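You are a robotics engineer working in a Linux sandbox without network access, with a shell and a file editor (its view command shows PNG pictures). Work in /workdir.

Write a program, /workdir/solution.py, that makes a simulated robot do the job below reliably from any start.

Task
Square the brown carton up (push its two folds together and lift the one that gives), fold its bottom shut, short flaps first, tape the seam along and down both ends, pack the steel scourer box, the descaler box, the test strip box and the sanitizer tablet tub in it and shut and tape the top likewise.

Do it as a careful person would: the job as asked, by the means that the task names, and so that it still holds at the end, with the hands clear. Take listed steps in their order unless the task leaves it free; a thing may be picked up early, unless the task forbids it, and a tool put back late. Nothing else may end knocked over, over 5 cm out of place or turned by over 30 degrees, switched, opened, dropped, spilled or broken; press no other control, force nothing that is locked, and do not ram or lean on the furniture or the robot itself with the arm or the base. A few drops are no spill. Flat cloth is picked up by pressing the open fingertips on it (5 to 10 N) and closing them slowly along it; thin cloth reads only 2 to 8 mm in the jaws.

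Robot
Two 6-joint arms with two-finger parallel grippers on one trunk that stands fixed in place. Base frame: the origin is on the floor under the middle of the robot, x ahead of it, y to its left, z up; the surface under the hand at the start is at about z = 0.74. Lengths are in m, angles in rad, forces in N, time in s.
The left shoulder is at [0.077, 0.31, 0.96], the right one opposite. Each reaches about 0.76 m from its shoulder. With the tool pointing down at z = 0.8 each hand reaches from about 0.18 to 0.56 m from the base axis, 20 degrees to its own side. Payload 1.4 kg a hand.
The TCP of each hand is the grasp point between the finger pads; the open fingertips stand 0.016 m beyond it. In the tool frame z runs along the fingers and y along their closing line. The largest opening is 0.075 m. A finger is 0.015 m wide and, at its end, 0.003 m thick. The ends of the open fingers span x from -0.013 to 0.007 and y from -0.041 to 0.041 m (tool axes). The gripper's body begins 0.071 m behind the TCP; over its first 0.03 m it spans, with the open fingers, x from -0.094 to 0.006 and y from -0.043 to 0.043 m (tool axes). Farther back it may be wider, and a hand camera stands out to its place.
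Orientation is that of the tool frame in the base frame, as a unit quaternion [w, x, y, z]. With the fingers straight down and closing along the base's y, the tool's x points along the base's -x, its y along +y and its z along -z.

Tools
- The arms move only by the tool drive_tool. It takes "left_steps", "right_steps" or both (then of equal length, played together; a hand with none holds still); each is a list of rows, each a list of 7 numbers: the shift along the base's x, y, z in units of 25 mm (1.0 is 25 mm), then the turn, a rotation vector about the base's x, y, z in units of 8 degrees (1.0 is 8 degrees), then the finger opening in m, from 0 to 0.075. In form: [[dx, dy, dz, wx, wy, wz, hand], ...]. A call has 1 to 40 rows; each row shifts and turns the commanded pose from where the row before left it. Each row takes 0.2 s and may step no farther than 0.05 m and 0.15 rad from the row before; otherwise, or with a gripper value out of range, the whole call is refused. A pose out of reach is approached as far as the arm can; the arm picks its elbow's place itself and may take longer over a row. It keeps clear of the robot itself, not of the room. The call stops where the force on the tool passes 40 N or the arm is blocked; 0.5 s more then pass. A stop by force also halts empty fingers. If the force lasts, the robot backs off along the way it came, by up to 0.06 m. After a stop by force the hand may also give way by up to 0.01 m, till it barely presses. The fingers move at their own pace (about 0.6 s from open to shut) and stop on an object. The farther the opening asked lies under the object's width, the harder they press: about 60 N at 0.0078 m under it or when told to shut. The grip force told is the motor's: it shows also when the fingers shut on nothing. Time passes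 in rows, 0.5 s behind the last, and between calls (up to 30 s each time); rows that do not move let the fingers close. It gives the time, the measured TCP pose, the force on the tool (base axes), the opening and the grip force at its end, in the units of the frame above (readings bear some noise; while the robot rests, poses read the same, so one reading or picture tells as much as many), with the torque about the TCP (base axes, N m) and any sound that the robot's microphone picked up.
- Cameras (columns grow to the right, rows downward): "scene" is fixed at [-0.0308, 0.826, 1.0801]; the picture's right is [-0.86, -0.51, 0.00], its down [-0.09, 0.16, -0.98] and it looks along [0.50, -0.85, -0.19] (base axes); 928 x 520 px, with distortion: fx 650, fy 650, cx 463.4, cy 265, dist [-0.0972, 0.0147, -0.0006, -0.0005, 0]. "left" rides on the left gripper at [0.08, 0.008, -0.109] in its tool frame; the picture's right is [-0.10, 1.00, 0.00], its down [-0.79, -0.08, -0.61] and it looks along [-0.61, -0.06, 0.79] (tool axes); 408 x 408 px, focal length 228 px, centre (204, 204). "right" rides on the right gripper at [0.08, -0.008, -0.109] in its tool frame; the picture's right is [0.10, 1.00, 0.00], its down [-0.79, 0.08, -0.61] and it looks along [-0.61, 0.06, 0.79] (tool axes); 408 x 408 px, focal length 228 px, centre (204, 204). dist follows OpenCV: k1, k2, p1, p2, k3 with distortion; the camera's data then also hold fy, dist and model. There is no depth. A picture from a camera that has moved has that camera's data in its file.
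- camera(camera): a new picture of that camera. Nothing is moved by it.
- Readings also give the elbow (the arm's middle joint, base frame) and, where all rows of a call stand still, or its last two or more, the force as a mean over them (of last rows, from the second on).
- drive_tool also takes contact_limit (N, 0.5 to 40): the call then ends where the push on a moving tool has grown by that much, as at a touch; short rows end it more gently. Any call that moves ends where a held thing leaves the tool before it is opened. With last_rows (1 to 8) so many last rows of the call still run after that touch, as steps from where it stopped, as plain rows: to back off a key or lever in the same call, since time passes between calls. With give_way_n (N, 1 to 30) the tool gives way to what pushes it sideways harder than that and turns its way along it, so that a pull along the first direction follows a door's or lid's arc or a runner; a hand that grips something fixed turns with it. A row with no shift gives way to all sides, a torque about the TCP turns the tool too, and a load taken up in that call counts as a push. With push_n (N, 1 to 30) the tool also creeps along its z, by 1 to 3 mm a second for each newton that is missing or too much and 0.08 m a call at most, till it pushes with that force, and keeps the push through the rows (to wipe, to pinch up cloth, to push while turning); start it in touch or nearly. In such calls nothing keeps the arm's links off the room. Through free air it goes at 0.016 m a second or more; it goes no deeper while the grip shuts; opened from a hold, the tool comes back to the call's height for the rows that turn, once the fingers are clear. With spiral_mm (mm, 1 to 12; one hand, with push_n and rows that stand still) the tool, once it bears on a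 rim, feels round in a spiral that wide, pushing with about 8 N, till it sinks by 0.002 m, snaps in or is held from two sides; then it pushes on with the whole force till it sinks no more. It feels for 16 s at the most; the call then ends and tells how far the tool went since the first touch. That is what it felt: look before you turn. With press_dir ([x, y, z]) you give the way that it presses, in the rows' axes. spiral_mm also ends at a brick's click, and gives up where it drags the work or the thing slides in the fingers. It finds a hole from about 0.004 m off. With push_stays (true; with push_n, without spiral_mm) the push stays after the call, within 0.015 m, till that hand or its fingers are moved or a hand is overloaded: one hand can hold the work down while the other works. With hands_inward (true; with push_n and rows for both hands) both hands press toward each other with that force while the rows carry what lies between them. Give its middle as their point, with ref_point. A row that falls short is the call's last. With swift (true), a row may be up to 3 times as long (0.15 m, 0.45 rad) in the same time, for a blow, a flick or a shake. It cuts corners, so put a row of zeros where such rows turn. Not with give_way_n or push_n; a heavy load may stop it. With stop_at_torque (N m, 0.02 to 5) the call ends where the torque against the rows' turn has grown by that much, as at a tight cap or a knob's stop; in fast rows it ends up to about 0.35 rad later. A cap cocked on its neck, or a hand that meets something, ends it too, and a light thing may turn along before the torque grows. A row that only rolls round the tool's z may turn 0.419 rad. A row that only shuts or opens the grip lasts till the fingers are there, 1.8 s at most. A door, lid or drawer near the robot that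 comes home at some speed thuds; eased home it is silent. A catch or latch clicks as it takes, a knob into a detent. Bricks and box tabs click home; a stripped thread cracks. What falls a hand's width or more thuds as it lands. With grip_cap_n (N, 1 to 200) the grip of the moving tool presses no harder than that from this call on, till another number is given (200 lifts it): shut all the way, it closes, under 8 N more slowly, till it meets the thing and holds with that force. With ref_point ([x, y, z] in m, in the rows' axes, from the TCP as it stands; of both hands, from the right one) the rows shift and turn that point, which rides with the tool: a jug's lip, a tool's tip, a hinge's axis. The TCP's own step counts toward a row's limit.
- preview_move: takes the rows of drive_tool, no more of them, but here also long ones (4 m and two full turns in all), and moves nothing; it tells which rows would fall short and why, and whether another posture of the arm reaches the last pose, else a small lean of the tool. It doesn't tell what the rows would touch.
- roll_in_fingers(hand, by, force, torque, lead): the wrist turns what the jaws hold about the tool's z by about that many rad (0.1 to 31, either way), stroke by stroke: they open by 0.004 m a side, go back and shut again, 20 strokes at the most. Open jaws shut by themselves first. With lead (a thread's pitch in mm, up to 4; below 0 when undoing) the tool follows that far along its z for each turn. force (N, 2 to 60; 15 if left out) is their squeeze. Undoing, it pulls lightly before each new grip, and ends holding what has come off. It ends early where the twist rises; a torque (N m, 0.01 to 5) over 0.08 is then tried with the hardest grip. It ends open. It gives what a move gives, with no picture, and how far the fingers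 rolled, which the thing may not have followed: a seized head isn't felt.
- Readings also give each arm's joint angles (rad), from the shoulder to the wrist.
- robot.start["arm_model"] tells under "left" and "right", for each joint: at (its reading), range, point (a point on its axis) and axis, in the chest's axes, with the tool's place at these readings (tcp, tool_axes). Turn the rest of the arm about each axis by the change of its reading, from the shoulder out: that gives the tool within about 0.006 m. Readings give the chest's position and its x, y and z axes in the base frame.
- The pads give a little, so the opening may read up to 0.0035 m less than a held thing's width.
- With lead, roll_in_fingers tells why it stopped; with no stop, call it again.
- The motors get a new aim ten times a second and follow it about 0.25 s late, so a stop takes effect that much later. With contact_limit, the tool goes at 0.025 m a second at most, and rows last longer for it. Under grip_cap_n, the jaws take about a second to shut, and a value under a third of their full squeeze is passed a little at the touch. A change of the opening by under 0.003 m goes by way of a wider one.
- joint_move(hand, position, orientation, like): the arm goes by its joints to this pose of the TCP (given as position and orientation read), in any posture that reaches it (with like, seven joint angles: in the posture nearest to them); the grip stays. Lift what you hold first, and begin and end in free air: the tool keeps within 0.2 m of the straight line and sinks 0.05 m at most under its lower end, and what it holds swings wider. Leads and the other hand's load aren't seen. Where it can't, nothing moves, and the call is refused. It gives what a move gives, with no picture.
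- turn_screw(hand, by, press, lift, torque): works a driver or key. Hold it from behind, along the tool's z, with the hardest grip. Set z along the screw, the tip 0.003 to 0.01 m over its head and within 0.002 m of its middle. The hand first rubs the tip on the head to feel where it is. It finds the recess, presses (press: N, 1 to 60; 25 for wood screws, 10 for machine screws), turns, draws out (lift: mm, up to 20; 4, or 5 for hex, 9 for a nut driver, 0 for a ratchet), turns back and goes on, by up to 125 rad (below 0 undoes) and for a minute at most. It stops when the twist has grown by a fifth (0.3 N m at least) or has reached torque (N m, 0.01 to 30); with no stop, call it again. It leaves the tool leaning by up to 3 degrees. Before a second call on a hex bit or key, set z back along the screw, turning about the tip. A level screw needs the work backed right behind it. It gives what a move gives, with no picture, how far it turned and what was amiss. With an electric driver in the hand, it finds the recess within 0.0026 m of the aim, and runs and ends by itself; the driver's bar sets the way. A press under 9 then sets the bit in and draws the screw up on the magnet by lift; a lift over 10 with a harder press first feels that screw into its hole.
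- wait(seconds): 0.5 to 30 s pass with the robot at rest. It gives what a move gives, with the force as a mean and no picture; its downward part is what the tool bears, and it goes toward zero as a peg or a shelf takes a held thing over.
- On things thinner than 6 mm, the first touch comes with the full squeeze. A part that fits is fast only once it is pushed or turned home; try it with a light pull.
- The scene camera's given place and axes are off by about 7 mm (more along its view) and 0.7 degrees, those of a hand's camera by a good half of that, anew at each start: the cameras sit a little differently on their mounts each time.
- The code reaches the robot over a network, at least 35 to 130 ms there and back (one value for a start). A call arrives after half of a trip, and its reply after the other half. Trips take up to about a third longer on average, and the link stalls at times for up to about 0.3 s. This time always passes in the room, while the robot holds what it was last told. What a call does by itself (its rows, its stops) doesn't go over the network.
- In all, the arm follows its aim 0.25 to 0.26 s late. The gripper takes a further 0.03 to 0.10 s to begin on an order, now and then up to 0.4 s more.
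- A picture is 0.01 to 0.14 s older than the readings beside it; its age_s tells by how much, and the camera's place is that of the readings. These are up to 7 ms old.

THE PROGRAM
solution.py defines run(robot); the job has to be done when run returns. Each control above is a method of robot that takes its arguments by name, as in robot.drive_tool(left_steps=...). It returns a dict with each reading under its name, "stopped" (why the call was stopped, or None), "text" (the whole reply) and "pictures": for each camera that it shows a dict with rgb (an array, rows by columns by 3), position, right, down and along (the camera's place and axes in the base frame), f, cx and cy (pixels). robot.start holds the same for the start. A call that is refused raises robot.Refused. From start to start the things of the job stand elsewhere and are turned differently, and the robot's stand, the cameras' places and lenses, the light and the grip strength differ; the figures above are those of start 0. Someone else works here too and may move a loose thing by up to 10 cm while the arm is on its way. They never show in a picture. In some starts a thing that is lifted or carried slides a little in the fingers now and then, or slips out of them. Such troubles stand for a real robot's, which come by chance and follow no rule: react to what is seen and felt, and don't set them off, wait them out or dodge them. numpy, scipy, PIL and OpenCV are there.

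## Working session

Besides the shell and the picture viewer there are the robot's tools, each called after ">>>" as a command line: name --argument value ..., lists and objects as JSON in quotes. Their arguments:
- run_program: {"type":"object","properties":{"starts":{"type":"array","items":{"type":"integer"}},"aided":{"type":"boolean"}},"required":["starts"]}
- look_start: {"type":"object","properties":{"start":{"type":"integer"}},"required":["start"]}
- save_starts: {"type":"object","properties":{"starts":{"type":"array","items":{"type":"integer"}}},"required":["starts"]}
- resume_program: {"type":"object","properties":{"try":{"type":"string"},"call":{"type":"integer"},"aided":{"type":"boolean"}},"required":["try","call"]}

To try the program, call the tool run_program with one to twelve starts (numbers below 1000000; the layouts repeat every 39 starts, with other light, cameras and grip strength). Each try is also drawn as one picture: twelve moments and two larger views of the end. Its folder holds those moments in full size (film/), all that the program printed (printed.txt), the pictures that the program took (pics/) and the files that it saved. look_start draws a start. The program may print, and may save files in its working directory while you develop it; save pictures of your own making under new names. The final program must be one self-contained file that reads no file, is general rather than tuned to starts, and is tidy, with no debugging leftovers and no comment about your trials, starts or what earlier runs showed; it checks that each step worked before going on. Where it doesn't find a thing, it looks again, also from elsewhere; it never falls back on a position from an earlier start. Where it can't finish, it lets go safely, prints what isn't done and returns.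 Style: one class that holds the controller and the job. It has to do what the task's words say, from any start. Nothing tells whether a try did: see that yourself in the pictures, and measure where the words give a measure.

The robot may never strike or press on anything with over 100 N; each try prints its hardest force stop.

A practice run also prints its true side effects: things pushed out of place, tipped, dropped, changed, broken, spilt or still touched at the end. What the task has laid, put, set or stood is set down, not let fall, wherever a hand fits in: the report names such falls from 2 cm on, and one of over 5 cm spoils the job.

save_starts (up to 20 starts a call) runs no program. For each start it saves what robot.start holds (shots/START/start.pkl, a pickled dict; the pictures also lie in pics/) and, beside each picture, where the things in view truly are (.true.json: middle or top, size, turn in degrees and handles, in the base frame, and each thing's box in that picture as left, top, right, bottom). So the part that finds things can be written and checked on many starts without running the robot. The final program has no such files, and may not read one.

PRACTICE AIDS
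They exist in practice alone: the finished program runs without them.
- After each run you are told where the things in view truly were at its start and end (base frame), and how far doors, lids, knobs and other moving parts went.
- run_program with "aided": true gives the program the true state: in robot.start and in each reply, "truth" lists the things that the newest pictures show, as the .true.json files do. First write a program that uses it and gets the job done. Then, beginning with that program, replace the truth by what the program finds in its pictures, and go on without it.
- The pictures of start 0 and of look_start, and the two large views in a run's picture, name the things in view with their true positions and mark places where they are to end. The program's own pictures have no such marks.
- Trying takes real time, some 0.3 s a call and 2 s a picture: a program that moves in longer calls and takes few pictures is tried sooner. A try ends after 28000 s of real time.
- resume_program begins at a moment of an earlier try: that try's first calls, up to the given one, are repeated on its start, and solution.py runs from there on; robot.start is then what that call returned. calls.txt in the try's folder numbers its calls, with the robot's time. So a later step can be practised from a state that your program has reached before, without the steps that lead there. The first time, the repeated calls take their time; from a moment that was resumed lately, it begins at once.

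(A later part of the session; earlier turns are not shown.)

```bash
cd /workdir; cat src/c_see.py
```

```text
    # ------------------------------------------------------------------ cameras and calibration

    def look(self, hand):
        """A picture of a hand's camera, with its colours balanced on the grey gripper."""
        view = dict(self.robot.camera(camera=hand)['pictures'][hand], hand=hand, joints=self.read_joints(hand), open=self.opening[hand] == OPEN)
        p, R, _ = forward(hand, view['joints'])
        view['mount'] = R.T @ (view['position'] - p), R.T @ np.c_[view['right'], view['down'], view['along']]
        other = 'left' if hand == 'right' else 'right'
        view['other arm'] = self.balls(other, self.read_joints(other)[None], [self.opening[other]])
        return self.placed(view)

    def placed(self, view):
        """The view with the camera's place in the room, and with a mask of what the robot itself hides."""
        grey = np.median(view['rgb'][310:400, 120:290], (0, 1)) + 1
        rgb = view['rgb'] / (grey / grey[1]) ** 0.6
        view['chroma'] = rgb @ np.exp(2j * np.pi / 3 * np.arange(3)) / (rgb.mean(2) + 25)
        view['eye'] = position, axes = self.eye(view)
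        hand = np.int32(HAND_OUTLINE if view['hand'] == 'right' else HAND_OUTLINE * [-1, 1] + [407, 0])
        hidden = cv2.fillPoly(np.zeros(view['rgb'].shape[:2], np.uint8), [hand if view['open'] else cv2.convexHull(hand)], 1)
        (_, right, _), (front, left, top) = PLATFORM[0, [0, 7]]
        x, y, _ = np.moveaxis(on_plane(view, np.dstack(np.indices(hidden.shape)[::-1]), top), 2, 0)
        hidden[(x < front + 0.01) & (y > right) & (y < left)] = 1
        (centres,), radii, _ = view['other arm']
        for pixel, radius, depth in zip(project(view, centres), radii, (centres - position) @ axes[:, 2]):
            if depth > 0.1:
                cv2.circle(hidden, np.int32(pixel).tolist(), int(view['f'] * radius / depth), 1, -1)
        view['hidden'] = cv2.dilate(hidden, np.ones((9, 9), np.uint8))
        return view

    def look_at(self, target, **angles):
        """Bring cameras to about this distance, dip, swing and roll, with the target in the free part of their pictures."""
        def plan(*x):
            return {hand: [dict(p=target, R=pointing(self.outward(hand, target), *lean) @ ry(rad(15)), w=OPEN, spare=0.04,
                                at=CAMERA + distance * ry(rad(-15))[:, 2])] for hand, (distance, *lean) in zip(angles, np.reshape(x, (-1, 4)))}

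        paths = self.planned(plan, np.ravel([*angles.values()]), [0.04, 10, 12, 25] * len(angles))
        self.travel(**{hand: path[0] for hand, path in paths.items()})
        return [self.look(hand) for hand in angles]

    def mounted(self, view, errors):
        place, axes = view['mount']
        return place + axes @ errors[9:12], axes @ turn(errors[12:15])

    def eye(self, view, errors=None):
        errors = self.errors[view['hand']] if errors is None else errors
        p, R = self.place(view['hand'], view['joints'], errors=errors)
        place, axes = self.mounted(view, errors)
        return p + R @ place, R @ axes

    def sight_flat(self, view, flat):
        """The camera's pose as the flat carton's outline gives it, if the carton lies at `flat`, with the weight of that."""
        position, axes = view['eye']
        pieces = flat_carton(*flat)

        def scene(x):
            return pieces, [(position + x[:3], turn(x[3:]) @ axes)]

        x, spread, in_view, matched = fit_outline([view], 'card', scene, np.zeros(6), np.repeat([0.012, 0.05], 3), (14, 8, 4, 3))
        if matched < max(35, 0.6 * in_view):
            return None
        spread = spread / 2 + np.diag(np.repeat([0.0007, 0.002], 3) ** 2)
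        return view, flat, scene(x)[1][0], np.linalg.cholesky(np.linalg.inv(spread)).T

    def adjust(self, sightings, fingertips, flat):
        """Fit both arms' errors and the flat carton's pose to all sightings of it and of the fingertips."""
        leeway = np.r_[np.tile(np.r_[[0.012] * 3, [0.04] * 3, [0.03] * 3, 0.004, 0.004, 0.006, [0.007] * 3], 2), 0.1, 0.1, 0.3]
        prior = np.r_[np.zeros(30), flat]

        def misfit(x):
            errors, parts = dict(zip(SIDE, x[:30].reshape(2, 15))), []
            for view, then, (position, axes), weight in sightings:
                back = rz(then[2] - x[32])
                p, R = self.eye(view, errors[view['hand']])
                p = back @ (p - [x[30], x[31], 0]) + [then[0], then[1], 0]
                parts.append(weight @ np.r_[p - position, turn_vector(back @ R @ axes.T)])
            for view, pixels in fingertips:
                points = TIP_POINTS * [1, -SIDE[view['hand']], 1]
                parts.append((project(view, points, self.mounted(view, errors[view['hand']])) - pixels).ravel() / 0.8)
            for hand, joints in self.first_joints.items():
                parts.append((self.place(hand, joints, errors=errors[hand])[0] - forward(hand, joints)[0]) / [0.004, 0.004, 0.003])
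            return np.concatenate([*parts, (x - prior) / leeway])

        fit = least_squares(misfit, np.r_[self.errors['left'], self.errors['right'], flat], x_scale=leeway, loss='soft_l1', f_scale=2)
        self.errors = dict(zip(SIDE, fit.x[:30].reshape(2, 15)))
        return fit.x[30:], np.linalg.norm(fit.fun[:6 * len(sightings)].reshape(-1, 6), axis=1)

    def calibrate(self, views, flat):
        """Find the arms' errors from these views of the flat carton, and tell where it lies."""
        fingertips = [(view, pixels) for view in views if (pixels := find_fingertips(view)) is not None]
        guesses = [search([view], 'card', flat_carton, flat, 0.06, 0.01, flat[2] + rad(np.arange(-12, 13, 4)))[1] for view in views]
        for _ in range(2):
            sightings = [sighting for sighting in map(self.sight_flat, views, guesses) if sighting]
            while True:
                if min(sum(view['hand'] == hand for view, *_ in sightings) for hand in SIDE) < 3:
                    raise Failed('the flat carton cannot be made out')
                flat, misfits = self.adjust(sightings, fingertips, flat)
                if misfits.max() < 9:
                    break
                del sightings[misfits.argmax()]
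            views, guesses = [self.placed(view) for view in views], [flat] * len(views)
        return flat

    # ------------------------------------------------------------------ finding things

    def survey(self):
        """Calibrate both arms on the flat carton, and find the table's edge, the leaflet, the gun and the items."""
        self.obstacles['unseen'] = [block([0.5, 0, TABLE], [1, 2, 0.12])]
        self.park(*SIDE)
        flat, views = WORK_SPOT, []
        for hand, angles in SURVEY.items():
            for angle in angles:
                views += self.look_at(np.r_[flat[:2], TABLE], **{hand: angle})
                if len(views) in (1, len(angles)):
                    _, flat = search(views, 'card', flat_carton, WORK_SPOT + 0.04, 0.24, 0.02, rad(np.arange(-135, -35, 6)))
            if hand == 'right':
                self.park(hand)
        x, y, yaw = self.calibrate(views, flat)
        self.note_carton(x=x, y=y, yaw=yaw, roll=-np.pi / 2, corner=rad(2), bottom=np.zeros(4), top=np.zeros(4))
        self.make_out_table(views)
        self.find_gun(np.array([x + 0.05, y - 0.27, 0]), views[:len(SURVEY['right'])])
        self.find_items(views)
        self.park('left')
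        del self.obstacles['unseen']

    def make_out_table(self, views):
        """Find where the floor shows in front of the table, and the white leaflet behind the carton."""
        grid = np.stack(np.meshgrid(np.arange(0.15, 0.55, 0.005), np.arange(-0.35, 0.1, 0.01), [TABLE], indexing='ij'), -1)[:, :, 0]
        ending = np.zeros(len(grid) - 3)
        for view in views:
            pixels, shown = in_sight(view, grid)
            floor = sample(tint(view, 'floor'), pixels) > 0.6
            ending += (floor[:-3] & ~floor[3:] & shown[:-3] & shown[3:]).sum(1)
            card = view['rgb'][(tint(view, 'card') > 0.6) & (view['hidden'] == 0)]
            view['paper'] = np.clip((view['rgb'].min(2) / np.median(card.mean(1)) - 1.2) / 0.35, 0, 1.2) if len(card) else 0.0 * view['hidden']
        self.edge = grid[ending.argmax() + 2, 0, 0] if ending.max() > 20 else PLATFORM[..., 0].max()
        _, guess = search(views, 'paper', leaflet, np.array([0.68, self.carton['y']]), 0.15, 0.015, rad(np.arange(-115, -64, 5)))
        self.obstacles['leaflet'] = leaflet(*fit_shape(views, 'paper', leaflet, guess, (0.02, 0.02, 0.1))[0])

    def make_out_gun(self, views, near):
        """Note the gun if these views show it about there; tells whether they do."""
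        _, guess = search(views, 'gun', gun_reds, near, 0.14, 0.01, near[2] + rad(np.arange(-36, 37, 6)))
        pose, matched, share = fit_shape(views, 'gun', gun_reds, guess, (0.02, 0.02, 0.2))
        found = matched >= 40 and share > 0.5 and any(in_sight(view, gun_reds(*pose)[1])[1].mean() > 0.3 for view in views)
        if found:
            self.note_gun(pose)
        return found

    def find_gun(self, near, views=()):
        """Find the gun about there, from more and more places if need be."""
        if views and self.make_out_gun(views, near):
            return
        for angle, turned in (((0.36, 65, 0, -70), 0), ((0.36, 65, 0, 70), 70), ((0.42, 50, 0, 0), -70)):
            with contextlib.suppress(Failed):
                views = self.look_at(np.r_[near[:2], TABLE], right=angle)
                if self.make_out_gun(views, near) or self.make_out_gun(views, near + [0, 0, rad(turned)]):
                    return
        raise Failed('the tape gun cannot be found')

    def make_out_item(self, views, name, beyond=0):
        """Note the item where these views show it best, if that is `beyond` its noted place; tells whether they show it."""
        length, width, height = ITEMS[name]
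        noted, finds = self.items.get(name), []
        lying = [((length, width, height), 1)] + [((length, height, width), 0.7)] * (length > width and noted is not None)
        for view in views:
            _, _, stats, centroids = cv2.connectedComponentsWithStats(np.uint8(tint(view, name) > 0.5) * (1 - view['hidden']))
            for area, p in zip(stats[1:, 4], on_plane(view, centroids[1:], TABLE + 0.7 * height)):
                pixel, moved = np.linalg.norm(p - view['eye'][0]) / view['f'], np.linalg.norm((p - noted[0])[:2]) if noted else np.inf
                if not (0.25 < area * pixel ** 2 / (length * width) < 4 and pixel < 0.003 and 0.1 < p[0] < 0.9):
                    continue
                if gaps(p[None], gun_slabs(*self.gun)) < 0.03 or beyond and moved > 0.15:
                    continue
                for size, trust in lying:
                    shape = functools.partial(item_pieces, size)
                    _, guess = search([view], name, shape, p, 0.03, 0.005, rad(np.arange(0, 180 if length > width else 1, 15)))
                    pose, matched, share = fit_shape([view], name, shape, guess, (0.02, 0.02, 0.3), (5, 3, 2))
                    whole = in_sight(view, shape(*pose)[0])[1].mean()
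                    if matched >= 8 and share > 0.65 and whole > (0.45 if moved < 0.04 else 0.8):
                        finds.append((trust * whole * share ** 2 / pixel / (1 + (moved > 0.15)), pose, size))
        if finds:
            _, (x, y, yaw), size = max(finds, key=lambda find: find[0])
            if not beyond or np.linalg.norm(noted[0][:2] - [x, y]) > beyond:
                self.note_item(name, np.array([x, y, TABLE]), yaw, size)
        return bool(finds)

    def find_items(self, views=()):
        """Find the items that are still to be packed, from more and more places if need be."""
        missing = [name for name in self.unpacked if not self.make_out_item(views, name)]
        beside = self.carton_axes()[0][1] + 0.28
        for hand, x, y, angle in (('left', 0.54, beside, (0.36, 60, 0, -70)), ('left', 0.28, beside, (0.33, 75, -10, 0)),
                                  ('left', 0.45, beside + 0.1, (0.42, 65, 0, 40)), ('right', 0.45, beside - 0.3, (0.42, 60, 0, 0))):
            if missing:
                with contextlib.suppress(Failed):
                    views = self.look_at(np.array([x, y, TABLE]), **{hand: angle})
                    missing = [name for name in missing if not self.make_out_item(views, name)]
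        if missing:
            raise Failed(f'the {missing[0]} cannot be found')

    def make_out_carton(self, views, otherwise):
        """Note the carton's pose and folds as these views show them; tells whether they do.

        `otherwise` holds the ways in which it may differ from what is believed of it.
        """
        finds = []
        for changes in ({}, *otherwise):
            state = {**self.carton, **changes}
            for extent, grid, swing in ((0.12, 0.015, 35), (0.03, 0.0075, 14)):
                score, (state['x'], state['y'], state['yaw']) = search(
                    views, 'card', lambda x, y, yaw: carton_model(**dict(state, x=x, y=y, yaw=yaw)),
                    np.array([state['x'], state['y']]), extent, grid, state['yaw'] + rad(np.arange(-swing, swing + 1, 7)))
            finds.append((score, state))
        _, state = max(finds, key=lambda find: find[0])
        standing, end = abs(np.cos(state['roll'])) > 0.5, 'top' if np.cos(state['roll']) > 0 else 'bottom'

        def shape(x, y, yaw, corner, *folds):
            return carton_model(**dict(state, x=x, y=y, yaw=yaw, corner=corner, **{end: folds}))

        x = np.r_[state['x'], state['y'], state['yaw'], state['corner'], state[end]]
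        leeway = np.r_[0.02, 0.02, 0.2, 0.04 if self.squared else 0.2, np.full(4, 0.03)]
        x, *_ = fit_shape(views, 'card', shape, x, leeway, (10, 5))
        for k in range(4, 8 if standing else 4):
            tries = [np.r_[x[:k], angle, x[k + 1:]] for angle in (x[k], *rad(np.arange(0, 91, 10)))]
            scores = [contrast(views, 'card', shape(*y), np.zeros((1, 3)), 0.007)[0] + 3 * (y is tries[0]) for y in tries]
            x = tries[np.argmax(scores)]
        x, matched, share = fit_shape(views, 'card', shape, x, leeway, (5, 3))
        self.info = matched, round(share, 2)
        if matched < 50 or share < 0.5:
            return False
        self.note_carton(**dict(state, x=x[0], y=x[1], yaw=x[2], corner=x[3], **{end: x[4:]}))
        return True

    def find_carton(self, *otherwise):
        """Look at the carton with each free hand, and at what else shows."""
        hands = [hand for hand in SIDE if not len(self.held[hand])]
        for angles in END_VIEWS:
            views = self.look_at(self.model().mean((0, 1)), **{hand: angles[hand] for hand in hands})
            if self.make_out_carton(views, otherwise):
                for name in self.unpacked:
                    self.make_out_item(views, name, beyond=0.03)
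                return views
        raise Failed('the carton cannot be made out')
```

```bash
cd /workdir; cat src/a_head.py
```

```text
import contextlib
import functools
import itertools
import re

import cv2
import numpy as np
from scipy.ndimage import binary_fill_holes, map_coordinates
from scipy.optimize import least_squares
from scipy.spatial.transform import Rotation

SIDE = {'left': 1, 'right': -1}
TABLE = 0.74
UP = np.array([0, 0, 1.0])
DOWN = np.diag([-1.0, 1, -1])
CORNERS = np.array(list(itertools.product((0, 1.0), repeat=3)))

# Arm: link frames, joint limits, joint stiffness (N m / rad) and the lag that friction causes (rad).
FLANGE = np.array([[0, 0, 1], [0, 1, 0], [-1, 0, 0.0]])
WRIST_TO_TCP = np.array([0.044, 0, 0.1663])
LOW = np.array([-2.5, -1.536, 0.3, -1.536, -1.536, -2.059])
HIGH = np.array([2.5, 2.059, 3.054, 1.536, 1.536, 2.059])
LEVER = np.array([0.45, 0.45, 0.35, 0.25, 0.18, 0.06])
STIFFNESS = np.array([80, 80, 80, 10, 10, 10.0])
LAG = np.radians([0.22, 0.1, 0.62, 0.8, 0.8, 0.72])
OPEN = 0.075
TIP = np.array([0.005, 0, 0.016])
OUTER_TIP = TIP - [0, OPEN / 2, 0]
CAMERA = np.array([0.08, 0, -0.109])

# Views of the flat carton that tell most about each arm's errors: distance, dip, swing and roll.
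SURVEY = {'right': ((0.44, 55, -40, 40), (0.34, 40, -50, -60), (0.34, 70, -10, 50), (0.38, 45, 30, 80), (0.42, 40, 45, 10)),
          'left': ((0.44, 45, -20, -80), (0.42, 40, 25, -70), (0.26, 45, 20, 30), (0.42, 40, -40, 30), (0.44, 55, -55, 40))}

# Balls (x, y, z, radius) that cover one finger, from its pad outward, and the rest of the hand.
FINGER_BALLS = np.array([(-3, 2, 11, 5), (-3, 3, 0, 7), (-5, 6, -18, 11), (-25, 5, -18, 9), (-7, 8, -38, 14), (-30, 8, -38, 14), (-50, 6, -40, 10),
                         (-8, 11, -60, 15), (-35, 11, -60, 15), (-62, 10, -58, 13), (-85, 10, -60, 11)]) / 1000
HAND_BALLS = np.array([*itertools.product((-77, -44, -11), (-27, 0, 27), [-85], [19]), (-44, 0, -115, 33), (-44, 0, -145, 33),
                       (-44, 0, -180, 34), (15, 0, -125, 10), (40, 0, -125, 10), (62, 0, -125, 10), (87, 0, -120, 21)]) / 1000
TOOL_BALLS = np.r_[FINGER_BALLS, FINGER_BALLS * [1, -1, 1, 1], HAND_BALLS]

# Outlines of the open fingertips in the right hand's picture (px), and the points that they start from.
TIP_OUTLINES = (np.array([(-21, 25), (-3, 0), (0, 0), (2, 2), (3, 12), (1, 27)], float),
                np.array([(-7, 27), (-7, 11), (-3.5, 1.5), (-1, 0), (2, 0.5), (16, 25)], float))
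TIP_POINTS = np.array([[0.0068, -0.0385, 0.0145], [0.0066, 0.0397, 0.0145]])
HAND_OUTLINE = np.array([(142, 165), (110, 195), (45, 243), (2, 300), (60, 408), (340, 408), (385, 298), (272, 176),
                         (252, 180), (252, 300), (205, 300), (195, 272), (143, 268), (151, 185)], float)

# Views of the standing carton from its two ends, tried in turn.
END_VIEWS = (dict(left=(0.45, 42, -25, -70), right=(0.42, 44, 36, 65)), dict(left=(0.45, 50, -10, 0), right=(0.42, 55, 10, 0)))

# Carton: inner length and width, height of the long walls, flap length, board thickness.
LENGTH, WIDTH, HEIGHT, FLAP, BOARD = 0.24, 0.17, 0.112, 0.086, 0.0035
END, FLANK = LENGTH / 2 + BOARD, WIDTH / 2 + BOARD

WORK_SPOT = np.array([0.39, -0.2, -1.3])

# Things to pack: their size, and their place in the carton, along and across it. The short flaps pass over the low ones.
ITEMS = {'steel scourer box': (0.095, 0.055, 0.045), 'descaler box': (0.09, 0.05, 0.036), 'test strip box': (0.075, 0.04, 0.026),
         'sanitizer tablet tub': (0.05, 0.05, 0.045)}
BERTHS = dict(zip(ITEMS, ((0, 0.031), (-0.074, -0.036), (0.081, -0.038), (0.0075, -0.035))))

# Hue (degrees), saturation, and how strictly other hues are left out.
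COLOURS = {'card': (35, 0.36, 0.8), 'gun': (2, 0.8, 1.6), 'floor': (15, 0.4, 2.5),
           **dict(zip(ITEMS, ((218, 0.45, 1), (134, 0.25, 0.7), (49, 0.75, 1.5), (-10, 0.6, 1.6))))}

# Tape gun, in its own axes: x from the handle to the nose, z up as it lies.
GUN_HEIGHT, GUN_WEIGHT, GUN_MIDDLE, HANDLE_WIDTH = 0.029, 4.5, np.array([0.02, 0, 0]), 0.022
ROLL, ROLLER, ROLLER_RADIUS = np.array([0.0376, 0.0077, 0]), np.array([0.1405, -0.05, 0]), 0.013
GUN_BALLS = np.array([(-138, -17, 0, 18), (-105, -17, 0, 18), (-70, -17, 0, 18), (-35, -17, 0, 18), (105, -35, 0, 28),
                      *[(37 + 32 * np.cos(a), 7.5 + 32 * np.sin(a), 0, 29) for a in np.arange(6) * np.pi / 3],
                      (140, -50, 15, 14), (140, -50, -15, 14), (127, -25, 15, 14), (127, -25, -15, 14)]) / 1000


def turn(vector):
    return Rotation.from_rotvec(np.asarray(vector, float)).as_matrix()


def turn_vector(matrix):
    return Rotation.from_matrix(matrix).as_rotvec()


def axis_turn(axis, angle):
    R = np.zeros(np.shape(angle) + (3, 3))
    i, k = (axis + 1) % 3, (axis + 2) % 3
    R[..., axis, axis] = 1
    R[..., i, i] = R[..., k, k] = np.cos(angle)
    R[..., k, i] = np.sin(angle)
    R[..., i, k] = -R[..., k, i]
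    return R


rx, ry, rz = (functools.partial(axis_turn, axis) for axis in range(3))


def rad(degrees):
    return np.radians(degrees)


def unit(v):
    return np.asarray(v, float) / np.linalg.norm(v)


def heading(a):
    return np.array([np.cos(a), np.sin(a), 0])


def frame(z, x):
    """The orientation with this z axis whose x axis is nearest to the given one."""
    z = unit(z)
    x = unit(x - z * (z @ x))
    return np.c_[x, np.cross(z, x), z]


def arm_base(hand):
    return np.array([0.06, 0.3 * SIDE[hand], 0.96])


def forward(hand, joints):
    """TCP position, tool orientation and the shoulder, elbow and two wrist points, for one or many sets of joint angles."""
    a = joints.T
    swung = rz(a[0])
    upper, fore, last = (swung @ ry(angle) for angle in (a[1], a[1] + a[2] - np.pi / 2, a[1] + a[2] + a[3] - np.pi / 2))
    shoulder = arm_base(hand) + 0.02 * swung[..., 0]
    elbow = shoulder + 0.264 * upper[..., 2]
    pitch = elbow + fore @ [0.245, 0, 0.06]
    wrist = pitch + 0.074 * last[..., 0]
    R = last @ rz(a[4]) @ rx(a[5]) @ FLANGE
    return wrist + R @ WRIST_TO_TCP, R, (shoulder, elbow, pitch, wrist, fore[..., 2], last[..., 2])


def inverse(hand, p, R):
    """Joint angles for one or many TCP poses. If a pose is too far away, the elbow bends backward."""
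    x, y, z = (p - R @ WRIST_TO_TCP - arm_base(hand)).T
    yaw = np.arctan2(y, x)
    M = np.moveaxis(rz(-yaw) @ R @ FLANGE.T, (-2, -1), (0, 1))
    pitch = np.arctan2(-M[2, 0], M[0, 0])
    pitch += 2 * np.pi * (pitch < -np.pi / 2)
    r, z = np.hypot(x, y) - 0.02 - 0.074 * np.cos(pitch), z + 0.074 * np.sin(pitch)
    upper, fore = 0.264, np.hypot(0.245, 0.06)
    c = (r * r + z * z - upper ** 2 - fore ** 2) / (2 * upper * fore)
    bend = np.arccos(np.clip(c, -1, 1)) - 3 * np.maximum(c - 1, 0)
    shoulder = np.arctan2(r, z) - np.arctan2(fore * np.sin(bend), upper + fore * np.cos(bend))
    elbow = bend + np.arctan2(0.06, 0.245)
    return np.array([yaw, shoulder, elbow, pitch - shoulder - elbow + np.pi / 2,
                     np.arcsin(np.clip(M[1, 0], -1, 1)), np.arctan2(-M[1, 2], M[1, 1])]).T


def jacobian(hand, a, at):
    """Velocity and turn rate of the tool point `at` for each joint."""
    p, R, (shoulder, elbow, pitch, wrist, _, swing) = forward(hand, a)
    side = rz(a[0])[:, 1]
    axes = np.array([UP, side, side, side, swing, R[:, 2]])
    pivots = np.array([arm_base(hand), shoulder, elbow, pitch, wrist, wrist])
    return np.c_[np.cross(axes, p + R @ at - pivots), axes].T


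def friction(a):
    """How far each joint lags behind its command. The shoulder's friction grows with its load."""
    reach = 0.264 * np.sin(a[1]) + 0.252 * np.sin(a[1] + a[2] - 0.24)
    return LAG + [0, rad(2.6) * abs(reach), 0, 0, 0, 0]


def arm_balls(hand, joints, openings, held):
    """Balls that cover an arm in each of several postures: their centres, their radii and the gap that each should keep."""
    p, R, (shoulder, elbow, pitch, wrist, fore, swing) = forward(hand, joints)
    tool = np.r_[TOOL_BALLS, held]
    spread = np.r_[np.repeat([0.5, -0.5], len(FINGER_BALLS)), np.zeros(len(HAND_BALLS) + len(held))]
    centres = p[:, None] + (tool[:, :3] + np.outer(openings, spread)[..., None] * [0, 1, 0]) @ R.transpose(0, 2, 1)
    links = [shoulder + f * (elbow - shoulder) for f in (0.5, 0.75, 1)] + [wrist + 0.04 * swing]
    links += [pitch + f * (elbow + 0.06 * fore - pitch) for f in np.linspace(0, 1, 6)]
    keep = np.r_[np.clip(-0.25 * TOOL_BALLS[:, 2] - 0.002, -0.005, 0.015), np.full(len(held), -0.012), np.full(len(links), 0.02)]
    return np.concatenate([centres, np.stack(links, 1)], 1), np.r_[tool[:, 3], np.full(len(links), 0.04)], keep


def distances(points, others):
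    """From each point to each of the others, in each of several postures."""
    squares = (points ** 2).sum(-1)[..., None] + (others ** 2).sum(-1)[..., None, :] - 2 * points @ others.swapaxes(-1, -2)
    return np.sqrt(np.abs(squares))


def gaps(points, slabs):
    """The distance of each point from the nearest block. With a leading axis, each set of points has its own blocks."""
    edges = slabs[..., [4, 2, 1], :] - slabs[..., :1, :]
    size = np.linalg.norm(edges, axis=-1, keepdims=True)
    axes = edges / size
    middle = axes @ (slabs[..., 0, :] + slabs[..., 7, :])[..., None] / 2
    along = axes.reshape(*axes.shape[:-3], -1, 3) @ points.swapaxes(-1, -2)
    beyond = np.abs(along.reshape(*along.shape[:-2], -1, 3, along.shape[-1]) - middle) - size / 2
    return (np.sqrt((np.maximum(beyond, 0) ** 2).sum(-2)) + np.minimum(beyond.max(-2), 0)).min(-2)


def block(centre, size, axes=np.eye(3)):
    edges = (axes * size).T
    return slab(centre - edges.sum(0) / 2, *edges)


def slab(corner, a, b, c):
    """The eight corners of the block that three edges span."""
    return corner + CORNERS @ np.array([a, b, c])


def drum(centre, radius, height):
    return np.array([centre + radius * heading(a) + z * UP for a in np.arange(16) * np.pi / 8 for z in (-height / 2, height / 2)])


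def carton_slabs(corner, bottom, top):
    """Walls and flaps about the carton's middle: x along the long walls, z from bottom to top.

    `corner` is the angle between the walls, `bottom` and `top` how far the four flaps are folded in.
    """
    long, short = np.array([LENGTH, 0, 0]), WIDTH * heading(-corner)
    start, slabs = -(long + short) / 2, []
    for k, side in enumerate((long, short, -long, -short)):
        along = unit(side)
        out = np.array([-along[1], along[0], 0])
        half = HEIGHT / 2 - k % 2 * 0.004
        slabs.append(slab(start - half * UP, side, 2 * half * UP, BOARD * out))
        for end, fold in ((-UP, bottom[k]), (UP, top[k])):
            way, face = np.cos(fold) * end - np.sin(fold) * out, np.cos(fold) * out + np.sin(fold) * end
            hinge = start + half * end + BOARD / 2 * out + 0.003 * along
            slabs.append(slab(hinge - BOARD / 2 * face, side - 0.006 * along, FLAP * way, BOARD * face))
        start = start + side
    return np.array(slabs)


def carton_model(x, y, yaw, roll, corner, bottom, top):
    """The carton on the table. `yaw` points along the long walls to the right, `roll` turns it about that line."""
    slabs = carton_slabs(corner, bottom, top) @ (rz(yaw) @ rx(roll)).T
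    return slabs + [x, y, TABLE - slabs[..., 2].min()]


def flat_carton(x, y, yaw):
    return carton_model(x, y, yaw, -np.pi / 2, rad(2), np.zeros(4), np.zeros(4))


def pairs(long, short):
    """Fold angles of the four flaps of one end, from degrees."""
    return rad([long, short, long, short])


def gun_slabs(x, y, yaw):
    parts = (((-0.088, -0.02, 0), (0.13, 0.022, 0.028)), (ROLL, (0.11, 0.11, 0.054)), ((0.12, -0.04, 0), (0.07, 0.05, 0.056)))
    return np.array([block(np.array(centre), size) for centre, size in parts]) @ rz(yaw).T + [x, y, TABLE + GUN_HEIGHT]


def gun_reds(x, y, yaw):
    """The red parts of the tape gun: the hub of its roll, and its handle."""
    parts = drum(ROLL + 0.0245 * UP, 0.0375, 0.001), block(np.array([-0.0875, -0.02, 0]), (0.127, 0.021, 0.027))
    return [part @ rz(yaw).T + [x, y, TABLE + GUN_HEIGHT] for part in parts]


def item_pieces(size, x, y, yaw):
    """The coloured part of an item: a whole box, or the lid of the round tub."""
    if size[0] == size[1]:
        return [drum(np.array([x, y, TABLE + size[2] - 0.0065]), size[0] / 2 - 0.0005, 0.011)]
    return [block(np.array([x, y, TABLE + size[2] / 2]), size, rz(yaw))]


def leaflet(x, y, yaw):
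    """The leaning sheet, from the middle of its foot."""
    axes = rz(yaw) @ rx(rad(64))
    return [block([x, y, TABLE] + 0.148 * axes[:, 1], (0.425, 0.296, 0.003), axes)]


def pointing(way, dip, swing=0, roll=0):
    """A tool along this level direction, dipped, swung about the vertical and rolled, all in degrees."""
    return rz(np.arctan2(way[1], way[0]) + rad(swing)) @ ry(rad(dip)) @ FLANGE @ rz(rad(roll))


def blend(ends, f):
    """Values between the first and the second half of `ends`."""
    first, last = np.reshape(ends, (2, -1))
    return first + f * (last - first)


PLATFORM = block([-0.04, 0, 0.7], [0.404, 0.88, 0.32])[None]

# How the right hand holds the gun: the point on the handle and the tool's orientation, in the gun's axes.
TO_CARRY = np.array([-0.07, -0.019, -0.005]), ry(rad(-25)) @ DOWN
TO_TAPE = np.array([-0.052, -0.019, -0.005]), ry(rad(-20)) @ DOWN @ rz(np.pi)


def project(view, points, eye=None):
    position, axes = eye or view['eye']
    q = (points - position) @ axes
    return q[..., :2] / np.maximum(q[..., 2:], 0.01) * view['f'] + [view['cx'], view['cy']]


def on_plane(view, pixels, height):
    """Where the rays through these pixels meet a level plane."""
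    position, axes = view['eye']
    rays = np.concatenate([(pixels - [view['cx'], view['cy']]) / view['f'], np.ones_like(pixels[..., :1])], -1) @ axes.T
    return position + rays * (height - position[2]) / np.minimum(rays[..., 2:], -1e-6)


def in_sight(view, points):
    """The pixels of these points, and whether the picture shows them."""
    pixels = project(view, points)
    return pixels, sample(view['hidden'], pixels, order=0, mode='constant', cval=1) == 0


def sample(image, pixels, **options):
    return map_coordinates(image, np.moveaxis(pixels[..., ::-1], -1, 0), **{'order': 1, 'mode': 'nearest', **options})


def tint(view, colour):
    """How much each pixel has of one of the COLOURS: 0 for grey and other hues, 1 for the full colour."""
    if colour not in view:
        hue, saturation, strictness = COLOURS[colour]
        chroma = view['chroma'] * np.exp(-1j * rad(hue)) / saturation
        tiles = 2 * np.maximum(tint(view, 'floor') - 0.35, 0) if colour == 'card' else 0
        share = np.clip(chroma.real - strictness * np.abs(chroma.imag) - tiles, 0, 1.2)
        view[colour] = np.maximum(share, 0.8 * binary_fill_holes(share > 0.5) * (colour in ITEMS))
    return view[colour]


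def outline(view, pieces, eye=None, step=5):
    """Points on the silhouette of these convex pieces, as (corner, corner, fraction), with their normals and pixels."""
    height, width = view['rgb'].shape[:2]
    covered = np.zeros((2 * height, 2 * width), np.uint8)
    points = np.concatenate(pieces)
    corners, first, places = np.clip(project(view, points, eye), -3000, 3000), 0, []
    for piece in pieces:
        hull = first + cv2.convexHull(corners[first:first + len(piece)].astype(np.float32), returnPoints=False)[:, 0]
        cv2.fillConvexPoly(covered, np.int32(np.round(corners[hull] * 32)), 1, 8, 4)
        ring = np.r_[hull, hull[0]]
        arc = np.r_[0, np.cumsum(np.linalg.norm(np.diff(corners[ring], axis=0), axis=1))]
        at = np.interp(np.arange(step / 2, arc[-1], step), arc, np.arange(len(ring)))
        places.append(np.c_[ring[at.astype(int)], ring[at.astype(int) + 1], at % 1])
        first += len(piece)
    places = np.concatenate(places)
    edges = corners[places[:, 1].astype(int)] - corners[places[:, 0].astype(int)]
    normals = edges[:, ::-1] * [1, -1] / np.linalg.norm(edges, axis=1, keepdims=True)
    pixels = project(view, on_edges(pieces, places), eye)
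    keep = ((pixels > 3) & (pixels < [width - 4, height - 4])).all(1)
    for off in (0.8, 2.5):
        keep &= sample(covered, 2 * (pixels + off * normals), order=0) == 0
    return places[keep], normals[keep], pixels[keep]


def on_edges(pieces, places):
    a, b = np.concatenate(pieces)[places[:, :2].astype(int).T]
    return a + places[:, 2:] * (b - a)


def find_edges(view, colour, pixels, normals, reach):
    """How far along each normal the colour ends, and whether it does."""
    steps = np.arange(-reach - 2, reach + 2.1, 0.5)
    line = pixels[:, None] + normals[:, None] * steps[:, None]
    value, blind = sample(tint(view, colour), line), sample(view['hidden'], line, order=0, mode='constant', cval=1)
    drop, steps = value[:, :-6] - value[:, 6:], steps[3:-3]
    drop[(blind[:, :-6] | blind[:, 6:] > 0) | (value[:, 6:] > 0.45)] = 0
    best = np.argmax(drop * np.exp(-0.5 * (steps / reach / 1.5) ** 2), 1)
    strength = drop[np.arange(len(best)), best]
    weight = np.clip(drop - strength[:, None] / 2, 0, None) * (np.abs(steps - steps[best][:, None]) <= 2.5)
    return (weight * steps).sum(1) / (weight.sum(1) + 1e-9), (strength > 0.4) & (np.abs(steps[best]) < reach)


def contrast(views, colour, pieces, shifts, grid):
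    """How well the silhouette parts this colour from others, at each of these shifts, which lie `grid` apart."""
    score = np.zeros(len(shifts))
    for view in views:
        band = max(2, round(0.6 * grid * view['f'] / np.linalg.norm(view['eye'][0] - pieces[0][0])))
        if (colour, band) not in view:
            blurred = cv2.GaussianBlur(tint(view, colour), (0, 0), band / 2)
            view[colour, band] = np.pad((np.minimum(blurred, 0.8) - 0.4) * (1 - view['hidden']), 1)
        image = view[colour, band]
        places, normals, _ = outline(view, pieces, step=2 * band)
        pixels = project(view, on_edges(pieces, places) + shifts[:, None]) + 1.5
        for off, weight in ((-2.5, 0.5), (-1, 1), (1, -1)):
            x, y = np.clip(pixels + off * band * normals, 0, len(image) - 1).astype(int).T
            score += weight * band * image[y, x].sum(0)
    return score


def search(views, colour, shape, middle, extent, grid, yaws):
    """The best contrast that the shape has on a grid round `middle`, and its x, y and yaw there."""
    steps = np.arange(-extent, extent + 1e-6, grid)
    shifts = np.array([(x, y, 0) for x in steps for y in steps])
    scores = np.array([contrast(views, colour, shape(*middle[:2], yaw), shifts, grid) for yaw in yaws])
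    k, i = np.unravel_index(scores.argmax(), scores.shape)
    return scores.max(), np.r_[middle[:2] + shifts[i, :2], yaws[k]]


def fit_outline(views, colour, scene, guess, leeway, reaches):
    """Fit the parameters from which `scene` makes pieces and camera poses, so that the silhouettes lie on the colour's edges.

    Gives the parameters, their covariance, and how many of the silhouettes' points are in view and how many of them on an edge.
    """
    x, spread = np.asarray(guess, float), np.diag(np.square(leeway))
    for reach in reaches:
        pieces, eyes = scene(x)
        marks, in_view = [], 0
        for view, eye in zip(views, eyes):
            places, normals, pixels = outline(view, pieces, eye, 4)
            offsets, found = find_edges(view, colour, pixels, normals, reach)
            marks.append((places[found], normals[found], (pixels + normals * offsets[:, None])[found]))
            in_view += np.sum(sample(view['hidden'], pixels, order=0) == 0)

        def misfit(x):
            pieces, eyes = scene(x)
            return np.concatenate([((project(view, on_edges(pieces, places), eye) - seen) * normals).sum(1)
                                   for view, eye, (places, normals, seen) in zip(views, eyes, marks)] + [(x - guess) / leeway])

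        def loss(squares):
            scale = np.r_[np.full(len(squares) - len(x), max(0.7, reach / 4) ** 2), np.full(len(x), 1e6)]
            return np.array([scale * np.log1p(squares / scale), 1 / (1 + squares / scale), 0 * squares])

        fit = least_squares(misfit, x, x_scale=leeway, loss=loss, max_nfev=6)
        x, spread = fit.x, np.linalg.inv(fit.jac.T @ fit.jac)
    return x, spread, in_view, np.sum(np.abs(fit.fun[:-len(x)]) < 1.5)


def fit_shape(views, colour, shape, guess, leeway, reaches=(8, 4, 3)):
    """The shape's parameters that fit these views, how many points of its silhouette lie on an edge, and their share of those in view."""
    x, _, in_view, matched = fit_outline(views, colour, lambda x: (shape(*x), [view['eye'] for view in views]), guess, leeway, reaches)
    return x, matched, matched / max(in_view, 1)


def find_fingertips(view):
    """Pixels of the two open fingertips, or None where they do not stand out from what is behind them."""
    mirror = -SIDE[view['hand']]
    grey, found = view['rgb'].max(2).astype(np.float32)[:, ::mirror], []
    for shape, best in zip(TIP_OUTLINES, ((141, 171), (265, 181))):
        along = np.linspace(0, len(shape) - 1, 400)
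        line = np.c_[[np.interp(along, range(len(shape)), c) for c in shape.T]].T
        arc = np.r_[0, np.cumsum(np.linalg.norm(np.diff(line, axis=0), axis=1))]
        line = line[np.searchsorted(arc, np.arange(0.5, arc[-1]))]
        normals = np.gradient(line, axis=0) @ [[0, -1], [1, 0]]
        normals /= np.linalg.norm(normals, axis=1, keepdims=True)
        for reach, step in ((22, 1), (1.2, 0.1)):
            tries = np.stack(np.meshgrid(*[np.arange(-reach, reach + 0.01, step)] * 2), -1).reshape(-1, 1, 2) + best
            outer, inner = sample(grey, tries + line + normals), sample(grey, tries + line - normals)
            contrast = ((outer - inner) / (outer + inner + 20)).mean(1)
            best = tries[contrast.argmax(), 0]
        if contrast.max() < 0.2:
            return None
        found.append(best if mirror > 0 else [len(grey[0]) - 1 - best[0], best[1]])
    return np.array(found)


class Failed(Exception):
    """A step of the job did not work."""
```

```bash
cd /workdir; cat src/e_tape.py src/g_job.py; cat tmp/ds.py
```

```text
    # ------------------------------------------------------------------ the tape gun

    def park(self, *hands):
        self.travel(**{hand: dict(q=rad([25 * SIDE[hand], 0, 78, 72, 0, 0])) for hand in hands})

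    def note_gun(self, pose):
        self.gun = pose
        self.obstacles['gun'] = gun_slabs(*pose)

    def over_gun(self, grasp, pose, back):
        (point, R), (x, y, yaw) = grasp, pose
        return dict(p=[x, y, TABLE + GUN_HEIGHT] + rz(yaw) @ (point - back * R[:, 2]), R=rz(yaw) @ R)

    def take_gun(self, grasp):
        if 'gun' not in self.obstacles:
            self.find_gun(np.r_[self.pose('right')[0][:2], self.gun[2]])
        for _ in range(3):
            believed = self.gun
            self.travel(right=dict(self.over_gun(grasp, believed, 0.07), w=OPEN))
            self.find_gun(believed, [self.look('right')])
            if np.linalg.norm(self.aimed('right')[0] - self.over_gun(grasp, self.gun, 0.07)['p']) < 0.02 and abs(self.gun[2] - believed[2]) < 0.15:
                break
        else:
            raise Failed('the tape gun is not where it was')
        if self.gun_home is None:
            self.gun_home = self.gun
        self.move(0.015, right=[dict(self.over_gun(grasp, self.gun, back), w=0.06) for back in (0.05, 0)])
        self.settle('right', within=0.0015, tries=3)
        self.move(rows=3, right=dict(w=0))
        if abs(self.reply['right_width'] - HANDLE_WIDTH) > 0.004:
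            self.move(rows=3, right=dict(w=0.06))
            raise Failed("the tape gun's handle is not in the fingers")
        point, R = self.grasp = grasp
        self.payload['right'] = GUN_WEIGHT, R.T @ (GUN_MIDDLE - point)
        self.held['right'] = np.c_[(GUN_BALLS[:, :3] - point) @ R, GUN_BALLS[:, 3]]
        del self.obstacles['gun']
        self.move(0.01, right=dict(p=self.aimed('right')[0] + 0.05 * UP))

    def put_gun(self, pose):
        if not len(self.held['right']):
            self.take_gun(TO_CARRY)
        down = self.over_gun(self.grasp, pose, 0)
        self.travel(right=dict(down, p=down['p'] + 0.05 * UP))
        self.move(0.008, right=dict(down, p=down['p'] - 0.002 * UP))
        self.unload('right')
        self.move(rows=3, right={})
        self.move(rows=3, right=dict(w=0.06))
        self.note_gun(pose)
        self.move(0.02, right=self.over_gun(self.grasp, pose, 0.08))

    def stand_gun(self):
        """Lay the gun aside, turned so that the hand can take it for taping."""
        middle, u, _ = self.carton_axes()
        place = np.array([max(0.38, self.edge + 0.1), min(-0.575, middle[1] + 0.205 * u[1] - 0.145), 0])
        x, y, _ = self.outward('right', place)
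        self.gun_stand = place + [0, 0, np.arctan2(y, x) + rad(82)]
        self.put_gun(self.gun_stand)

    def ready_gun(self):
        """Have the gun in the hand as for taping, also after it has slipped out."""
        if not len(self.held['right']):
            if 'gun' not in self.obstacles:
                self.put_gun(self.gun_stand)
            self.take_gun(TO_TAPE)

    def seam(self):
        """The middle of the shut flaps' upper face, and the direction along the seam to the left."""
        middle, u, _ = self.carton_axes()
        return middle + (HEIGHT + BOARD) / 2 * UP, -u

    def rolling(self, along, height, push=(0, 0), steep=82):
        """The waypoint that has the gun's roller there, measured from the seam's middle, pushing along the seam and down."""
        top, way = self.seam()
        point, R = self.grasp
        c, s = np.cos(rad(steep)), np.sin(rad(steep))
        gun = np.c_[-c * way - s * UP, c * UP - s * way, np.cross(UP, way)]
        return dict(p=top + along * way + height * UP, R=gun @ R, at=R.T @ (ROLLER - point), F=push[0] * way - push[1] * UP)

    def hold_flaps(self):
        """Two left fingertips press the long flaps shut near their left end."""
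        top, way = self.seam()
        end = self.upper_end()
        #        height, push, flap angle, opening
        stages = ((0.075, 0, 53, 0.066), (0.043, 0, 56, 0.066), (0.026, 6, 69, 0.05), (0.012, 8, 81, 0.042), (-0.001, 9, 91, 0.04))
        models = [self.model(**{end: pairs(angle, 90)}) for _, _, angle, _ in stages]

        def plan(dip, swing):
            return dict(left=[dict(p=top + 0.09 * way + height * UP, R=pointing(-way, dip, swing), w=opening, at=TIP, F=-push * UP, way=-UP, avoid=there)
                              for (height, push, _, opening), there in zip(stages, models)])

        paths = self.planned(plan, [45, 0], [4, 5], but=['carton'])
        self.approach(paths)
        self.follow(paths, 1, 2)
        if not self.push(paths, 2, within=0.004):
            raise Failed('the long flaps do not go down')
        self.note_carton(**{end: pairs(90, 90)})

    def back_carton(self):
        """One left fingertip on the top and one on the left wall keep the carton from sliding and from rearing."""
        top, way = self.seam()
        there = self.model()
        wall_tip = TIP + [0, OPEN / 2, 0]

        def plan(swing, tilt):
            R = turn(rad(tilt) * way) @ pointing(-way, 73, swing, -90)
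            corner = top + END * way - OPEN * abs(R[2, 1]) * UP
            return dict(left=[dict(p=corner + gap * way + lift * UP, R=R, w=OPEN, at=wall_tip, avoid=there)
                              for gap, lift in ((0.015, 0.055), (0.015, 0.004), (0, 0))])

        paths = self.planned(plan, [0, 0], [5, 15], but=['carton'])
        self.approach(paths)
        self.follow(paths, 1, step=0.008)
        self.move(left=dict(F=-5 * UP, at=TIP - [0, OPEN / 2, 0]))

    def lift_left(self):
        self.move(left=dict(F=np.zeros(3)))
        self.move(0.02, left=dict(p=self.aimed('left')[0] + 0.02 * self.seam()[1] + 0.05 * UP))

    def tape_seam(self):
        """Roll tape from the right end of the seam to beyond its middle, and tear it off. The left hand holds flaps that are not shut yet."""
        r, end = ROLLER_RADIUS, self.upper_end()
        self.ready_gun()
        loose = self.carton[end][::2].min() < rad(75)
        if loose:
            self.hold_flaps()
        self.travel(right=self.rolling(-0.115, 0.05))
        rips = self.rips
        self.move(0.008, right=[self.rolling(-0.115, r), self.rolling(-0.115, r, (0, 7.5))])
        for along in (-0.08, -0.035, 0.015):
            self.move(0.006, right=self.rolling(along, r, (0.5, 7.5)))
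        self.move(0.01, right=[self.rolling(0.015, r), self.rolling(0.01, 0.04)])
        self.move(0.02, right=self.rolling(-0.08, 0.07))
        if loose:
            self.lift_left()
        self.find_carton({end: pairs(50, 90)})
        if self.rips == rips or self.carton[end][::2].min() < rad(75):
            raise Failed('the tape does not hold the flaps')

    def tape_end(self):
        """Roll tape up the right wall, round its edge and on to the seam, and tear it off."""
        r, way = ROLLER_RADIUS, self.seam()[1]
        self.ready_gun()
        self.back_carton()
        self.travel(right=self.rolling(-END - r - 0.03, -0.065))
        self.move(0.008, right=self.rolling(-END - r, -0.065))
        #        along the seam, height, push along the seam and down
        stages = ((-END - r, -0.065, 7, 0), (-END - r, -0.035, 7, 0), (-END - r, -0.001, 7, 0), (-END - r + 0.004, 0.011, 3, 0),
                  (-END + 0.004, r, 0.5, 1), (-END + 0.008, r, 0.5, 7.5), (-END + 0.05, r, 0.5, 7.5), (-END + 0.05, r, 0, 0))
        rips = self.rips
        for along, height, *push in stages:
            self.move(0.006, right=self.rolling(along, height, push), left=dict(F=-0.9 * push[0] * way - 5 * UP, at=TIP))
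        self.move(0.015, right=[self.rolling(-END + 0.04, 0.05), self.rolling(-END - 0.04, 0.07)])
        self.lift_left()
        if self.rips == rips:
            raise Failed('no tape has run off on the end wall')

    # ------------------------------------------------------------------ the job

    def attempt(self, step, *arguments):
        """Run a step and tell whether it got through. If not, the hands are taken back."""
        try:
            step(*arguments)
            return True
        except (Failed, self.robot.Refused) as failure:
            print(f'Trouble: {failure}.')
            self.withdraw()
            return False

    def insist(self, step, *arguments):
        if not any(self.attempt(step, *arguments) for _ in range(3)):
            raise Failed('a step has failed three times')

    def square(self):
        for _ in range(4):
            self.attempt(self.square_up)
            self.find_carton(*(dict(corner=rad(angle)) for angle in (2, 30, 55, 75, 88)))
            if self.carton['corner'] > rad(78):
                self.squared = True
                return
        raise Failed('the carton does not stay square')

    def roll_to(self, roll):
        for _ in range(5):
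            before = self.carton['roll']
            if abs(before - roll) < 0.1:
                return
            self.attempt(self.lay_down if abs(np.cos(before)) > 0.5 else self.stand_up)
            self.find_carton(dict(roll=before), dict(roll=before - np.pi / 2))
        raise Failed('the carton does not turn over')

    def fold_flaps(self):
        for _ in range(3):
            self.attempt(self.fold_short_flaps, 158 if self.unpacked else 141)
            self.find_carton()
            folded = self.attempt(self.fold_long_flaps)
            self.find_carton()
            if folded:
                return
        raise Failed('the flaps do not stay folded')

    def on_carton(self, step):
        """Try a step on the carton up to three times, with a new look after each failure."""
        for _ in range(3):
            if self.attempt(step):
                return
            self.find_carton()
        raise Failed('a step has failed three times')

    def tape(self):
        """Tape the right half of the seam and the right end, turn the carton round and do the same again."""
        for half in range(2):
            self.on_carton(self.tape_seam)
            self.on_carton(self.tape_end)
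            self.insist(self.put_gun, self.gun_stand)
            self.find_carton()
            if not half:
                self.turn_round()

    def pack(self):
        self.find_items()
        self.park('left')
        for _ in range(16):
            if not self.unpacked:
                return self.find_carton()
            if not self.attempt(self.pack_next):
                self.find_items()
        raise Failed(f'the {self.unpacked[0]} cannot be packed')

    def return_gun(self):
        for _ in range(3):
            self.insist(self.put_gun, self.gun_home)
            self.move(rows=2, right=dict(w=OPEN))
            self.find_gun(self.gun_home, [self.look('right')])
            off = self.gun - self.gun_home
            if np.linalg.norm(off[:2]) < 0.025 and abs(off[2]) < rad(15):
                return self.park(*SIDE)
        raise Failed('the tape gun does not come to lie in its place')

    def stages(self):
        return [('finding the things', self.insist, self.survey), ('laying the tape gun ready', self.insist, self.stand_gun),
                ('squaring the carton up', self.square), ('turning its bottom up', self.roll_to, -np.pi),
                ('folding its bottom shut', self.fold_flaps), ('taping its bottom', self.tape),
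                ('standing it upright', self.roll_to, -2 * np.pi), ('packing it', self.pack),
                ('folding its top shut', self.fold_flaps), ('taping its top', self.tape), ('putting the tape gun back', self.return_gun)]
exec(open('/workdir/tmp/hd.py').read())
sys.path.insert(0,'/workdir/tmp'); from vm import sheet
def load(f):
    v=pickle.load(open(f,'rb')); v.setdefault('open',True); v.setdefault('other arm',(np.zeros((1,0,3)),[],[]))
    if 'png' in v: v['rgb']=cv2.imdecode(v.pop('png'),1)
    return v
def views(run): return [load(f) for f in sorted(glob.glob(f'/workdir/runs/{run}/view_*.pkl'))]
def job(s,cls=CartonJob):
    class R: start=pickle.load(open(f'/workdir/shots/{s}/start.pkl','rb'))
    return cls(R)
def ckjob(run,k,cls=CartonJob):
    j=cls(R0); j.__dict__.update(pickle.load(open(f'/workdir/runs/{run}/ck_{k}.pkl','rb'))[1]); return j
def runviews(run,k=1):
    j=ckjob(run,k); return j,[j.placed(v) for v in views(run)]
S56=[0,5,10,13,14,22,25,29,32,37]
def truth(V):
    T={}
    for v in V: T.update(v['truth'])
    return T
ERR=pickle.load(open('/workdir/tmp/err2.pkl','rb'))
def calibrated(s,run='056',cls=CartonJob):
    j=job(s,cls); j.errors=ERR[s]; V=[j.placed(v) for v in views(f'{run}_start{s}')]; return j,V,truth(V)
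def ortho(v,z,x0,x1,y0,y1,res,im=None):
    X,Y=np.meshgrid(np.arange(x1,x0,-res),np.arange(y1,y0,-res),indexing='ij'); uv=project(v,np.dstack([X,Y,0*X+z])).astype(np.float32)
    return cv2.remap((v['rgb']*(1-v['hidden'][...,None]) if im is None else im),uv[...,0],uv[...,1],cv2.INTER_LINEAR)
def draw(v,pieces,sc=3,im=None,col=(0,255,0)):
    im=cv2.resize(v['rgb'],None,fx=sc,fy=sc,interpolation=cv2.INTER_CUBIC) if im is None else im
    for p in outline(v,pieces,step=2)[2]: cv2.circle(im,tuple(((p+.5)*sc-.5).round().astype(int).tolist()),1 if sc>1 else 0,col,-1)
    return im
def flip(im): return np.ascontiguousarray(im[::-1,::-1])
def crop(v,im,p,r=90,sc=3):
    x,y=np.clip(project(v,p),r,408-r).astype(int); return np.ascontiguousarray(im[(y-r)*sc:(y+r)*sc,(x-r)*sc:(x+r)*sc][::-1,::-1])
def fit(V,c,shape,g,lee,re=(8,4,3,2)): return fit_outline(V,c,lambda x:(shape(*x),[v['eye'] for v in V]),g,lee,re)
def untwist(s,V):
    """move the views into the true frame (takes out the common shift)"""
    t=A(*L[s]['m'][:2],rad(L[s]['yaw'])); f=fit(V[:5]+V[6:11],'card',flat_carton,t,[.01,.01,.03])[0]; R=rz(t[2]-f[2])
    for v in V: p,a=v['eye']; v['eye']=R@(p-A(*f[:2],0))+A(*t[:2],0),R@a
```

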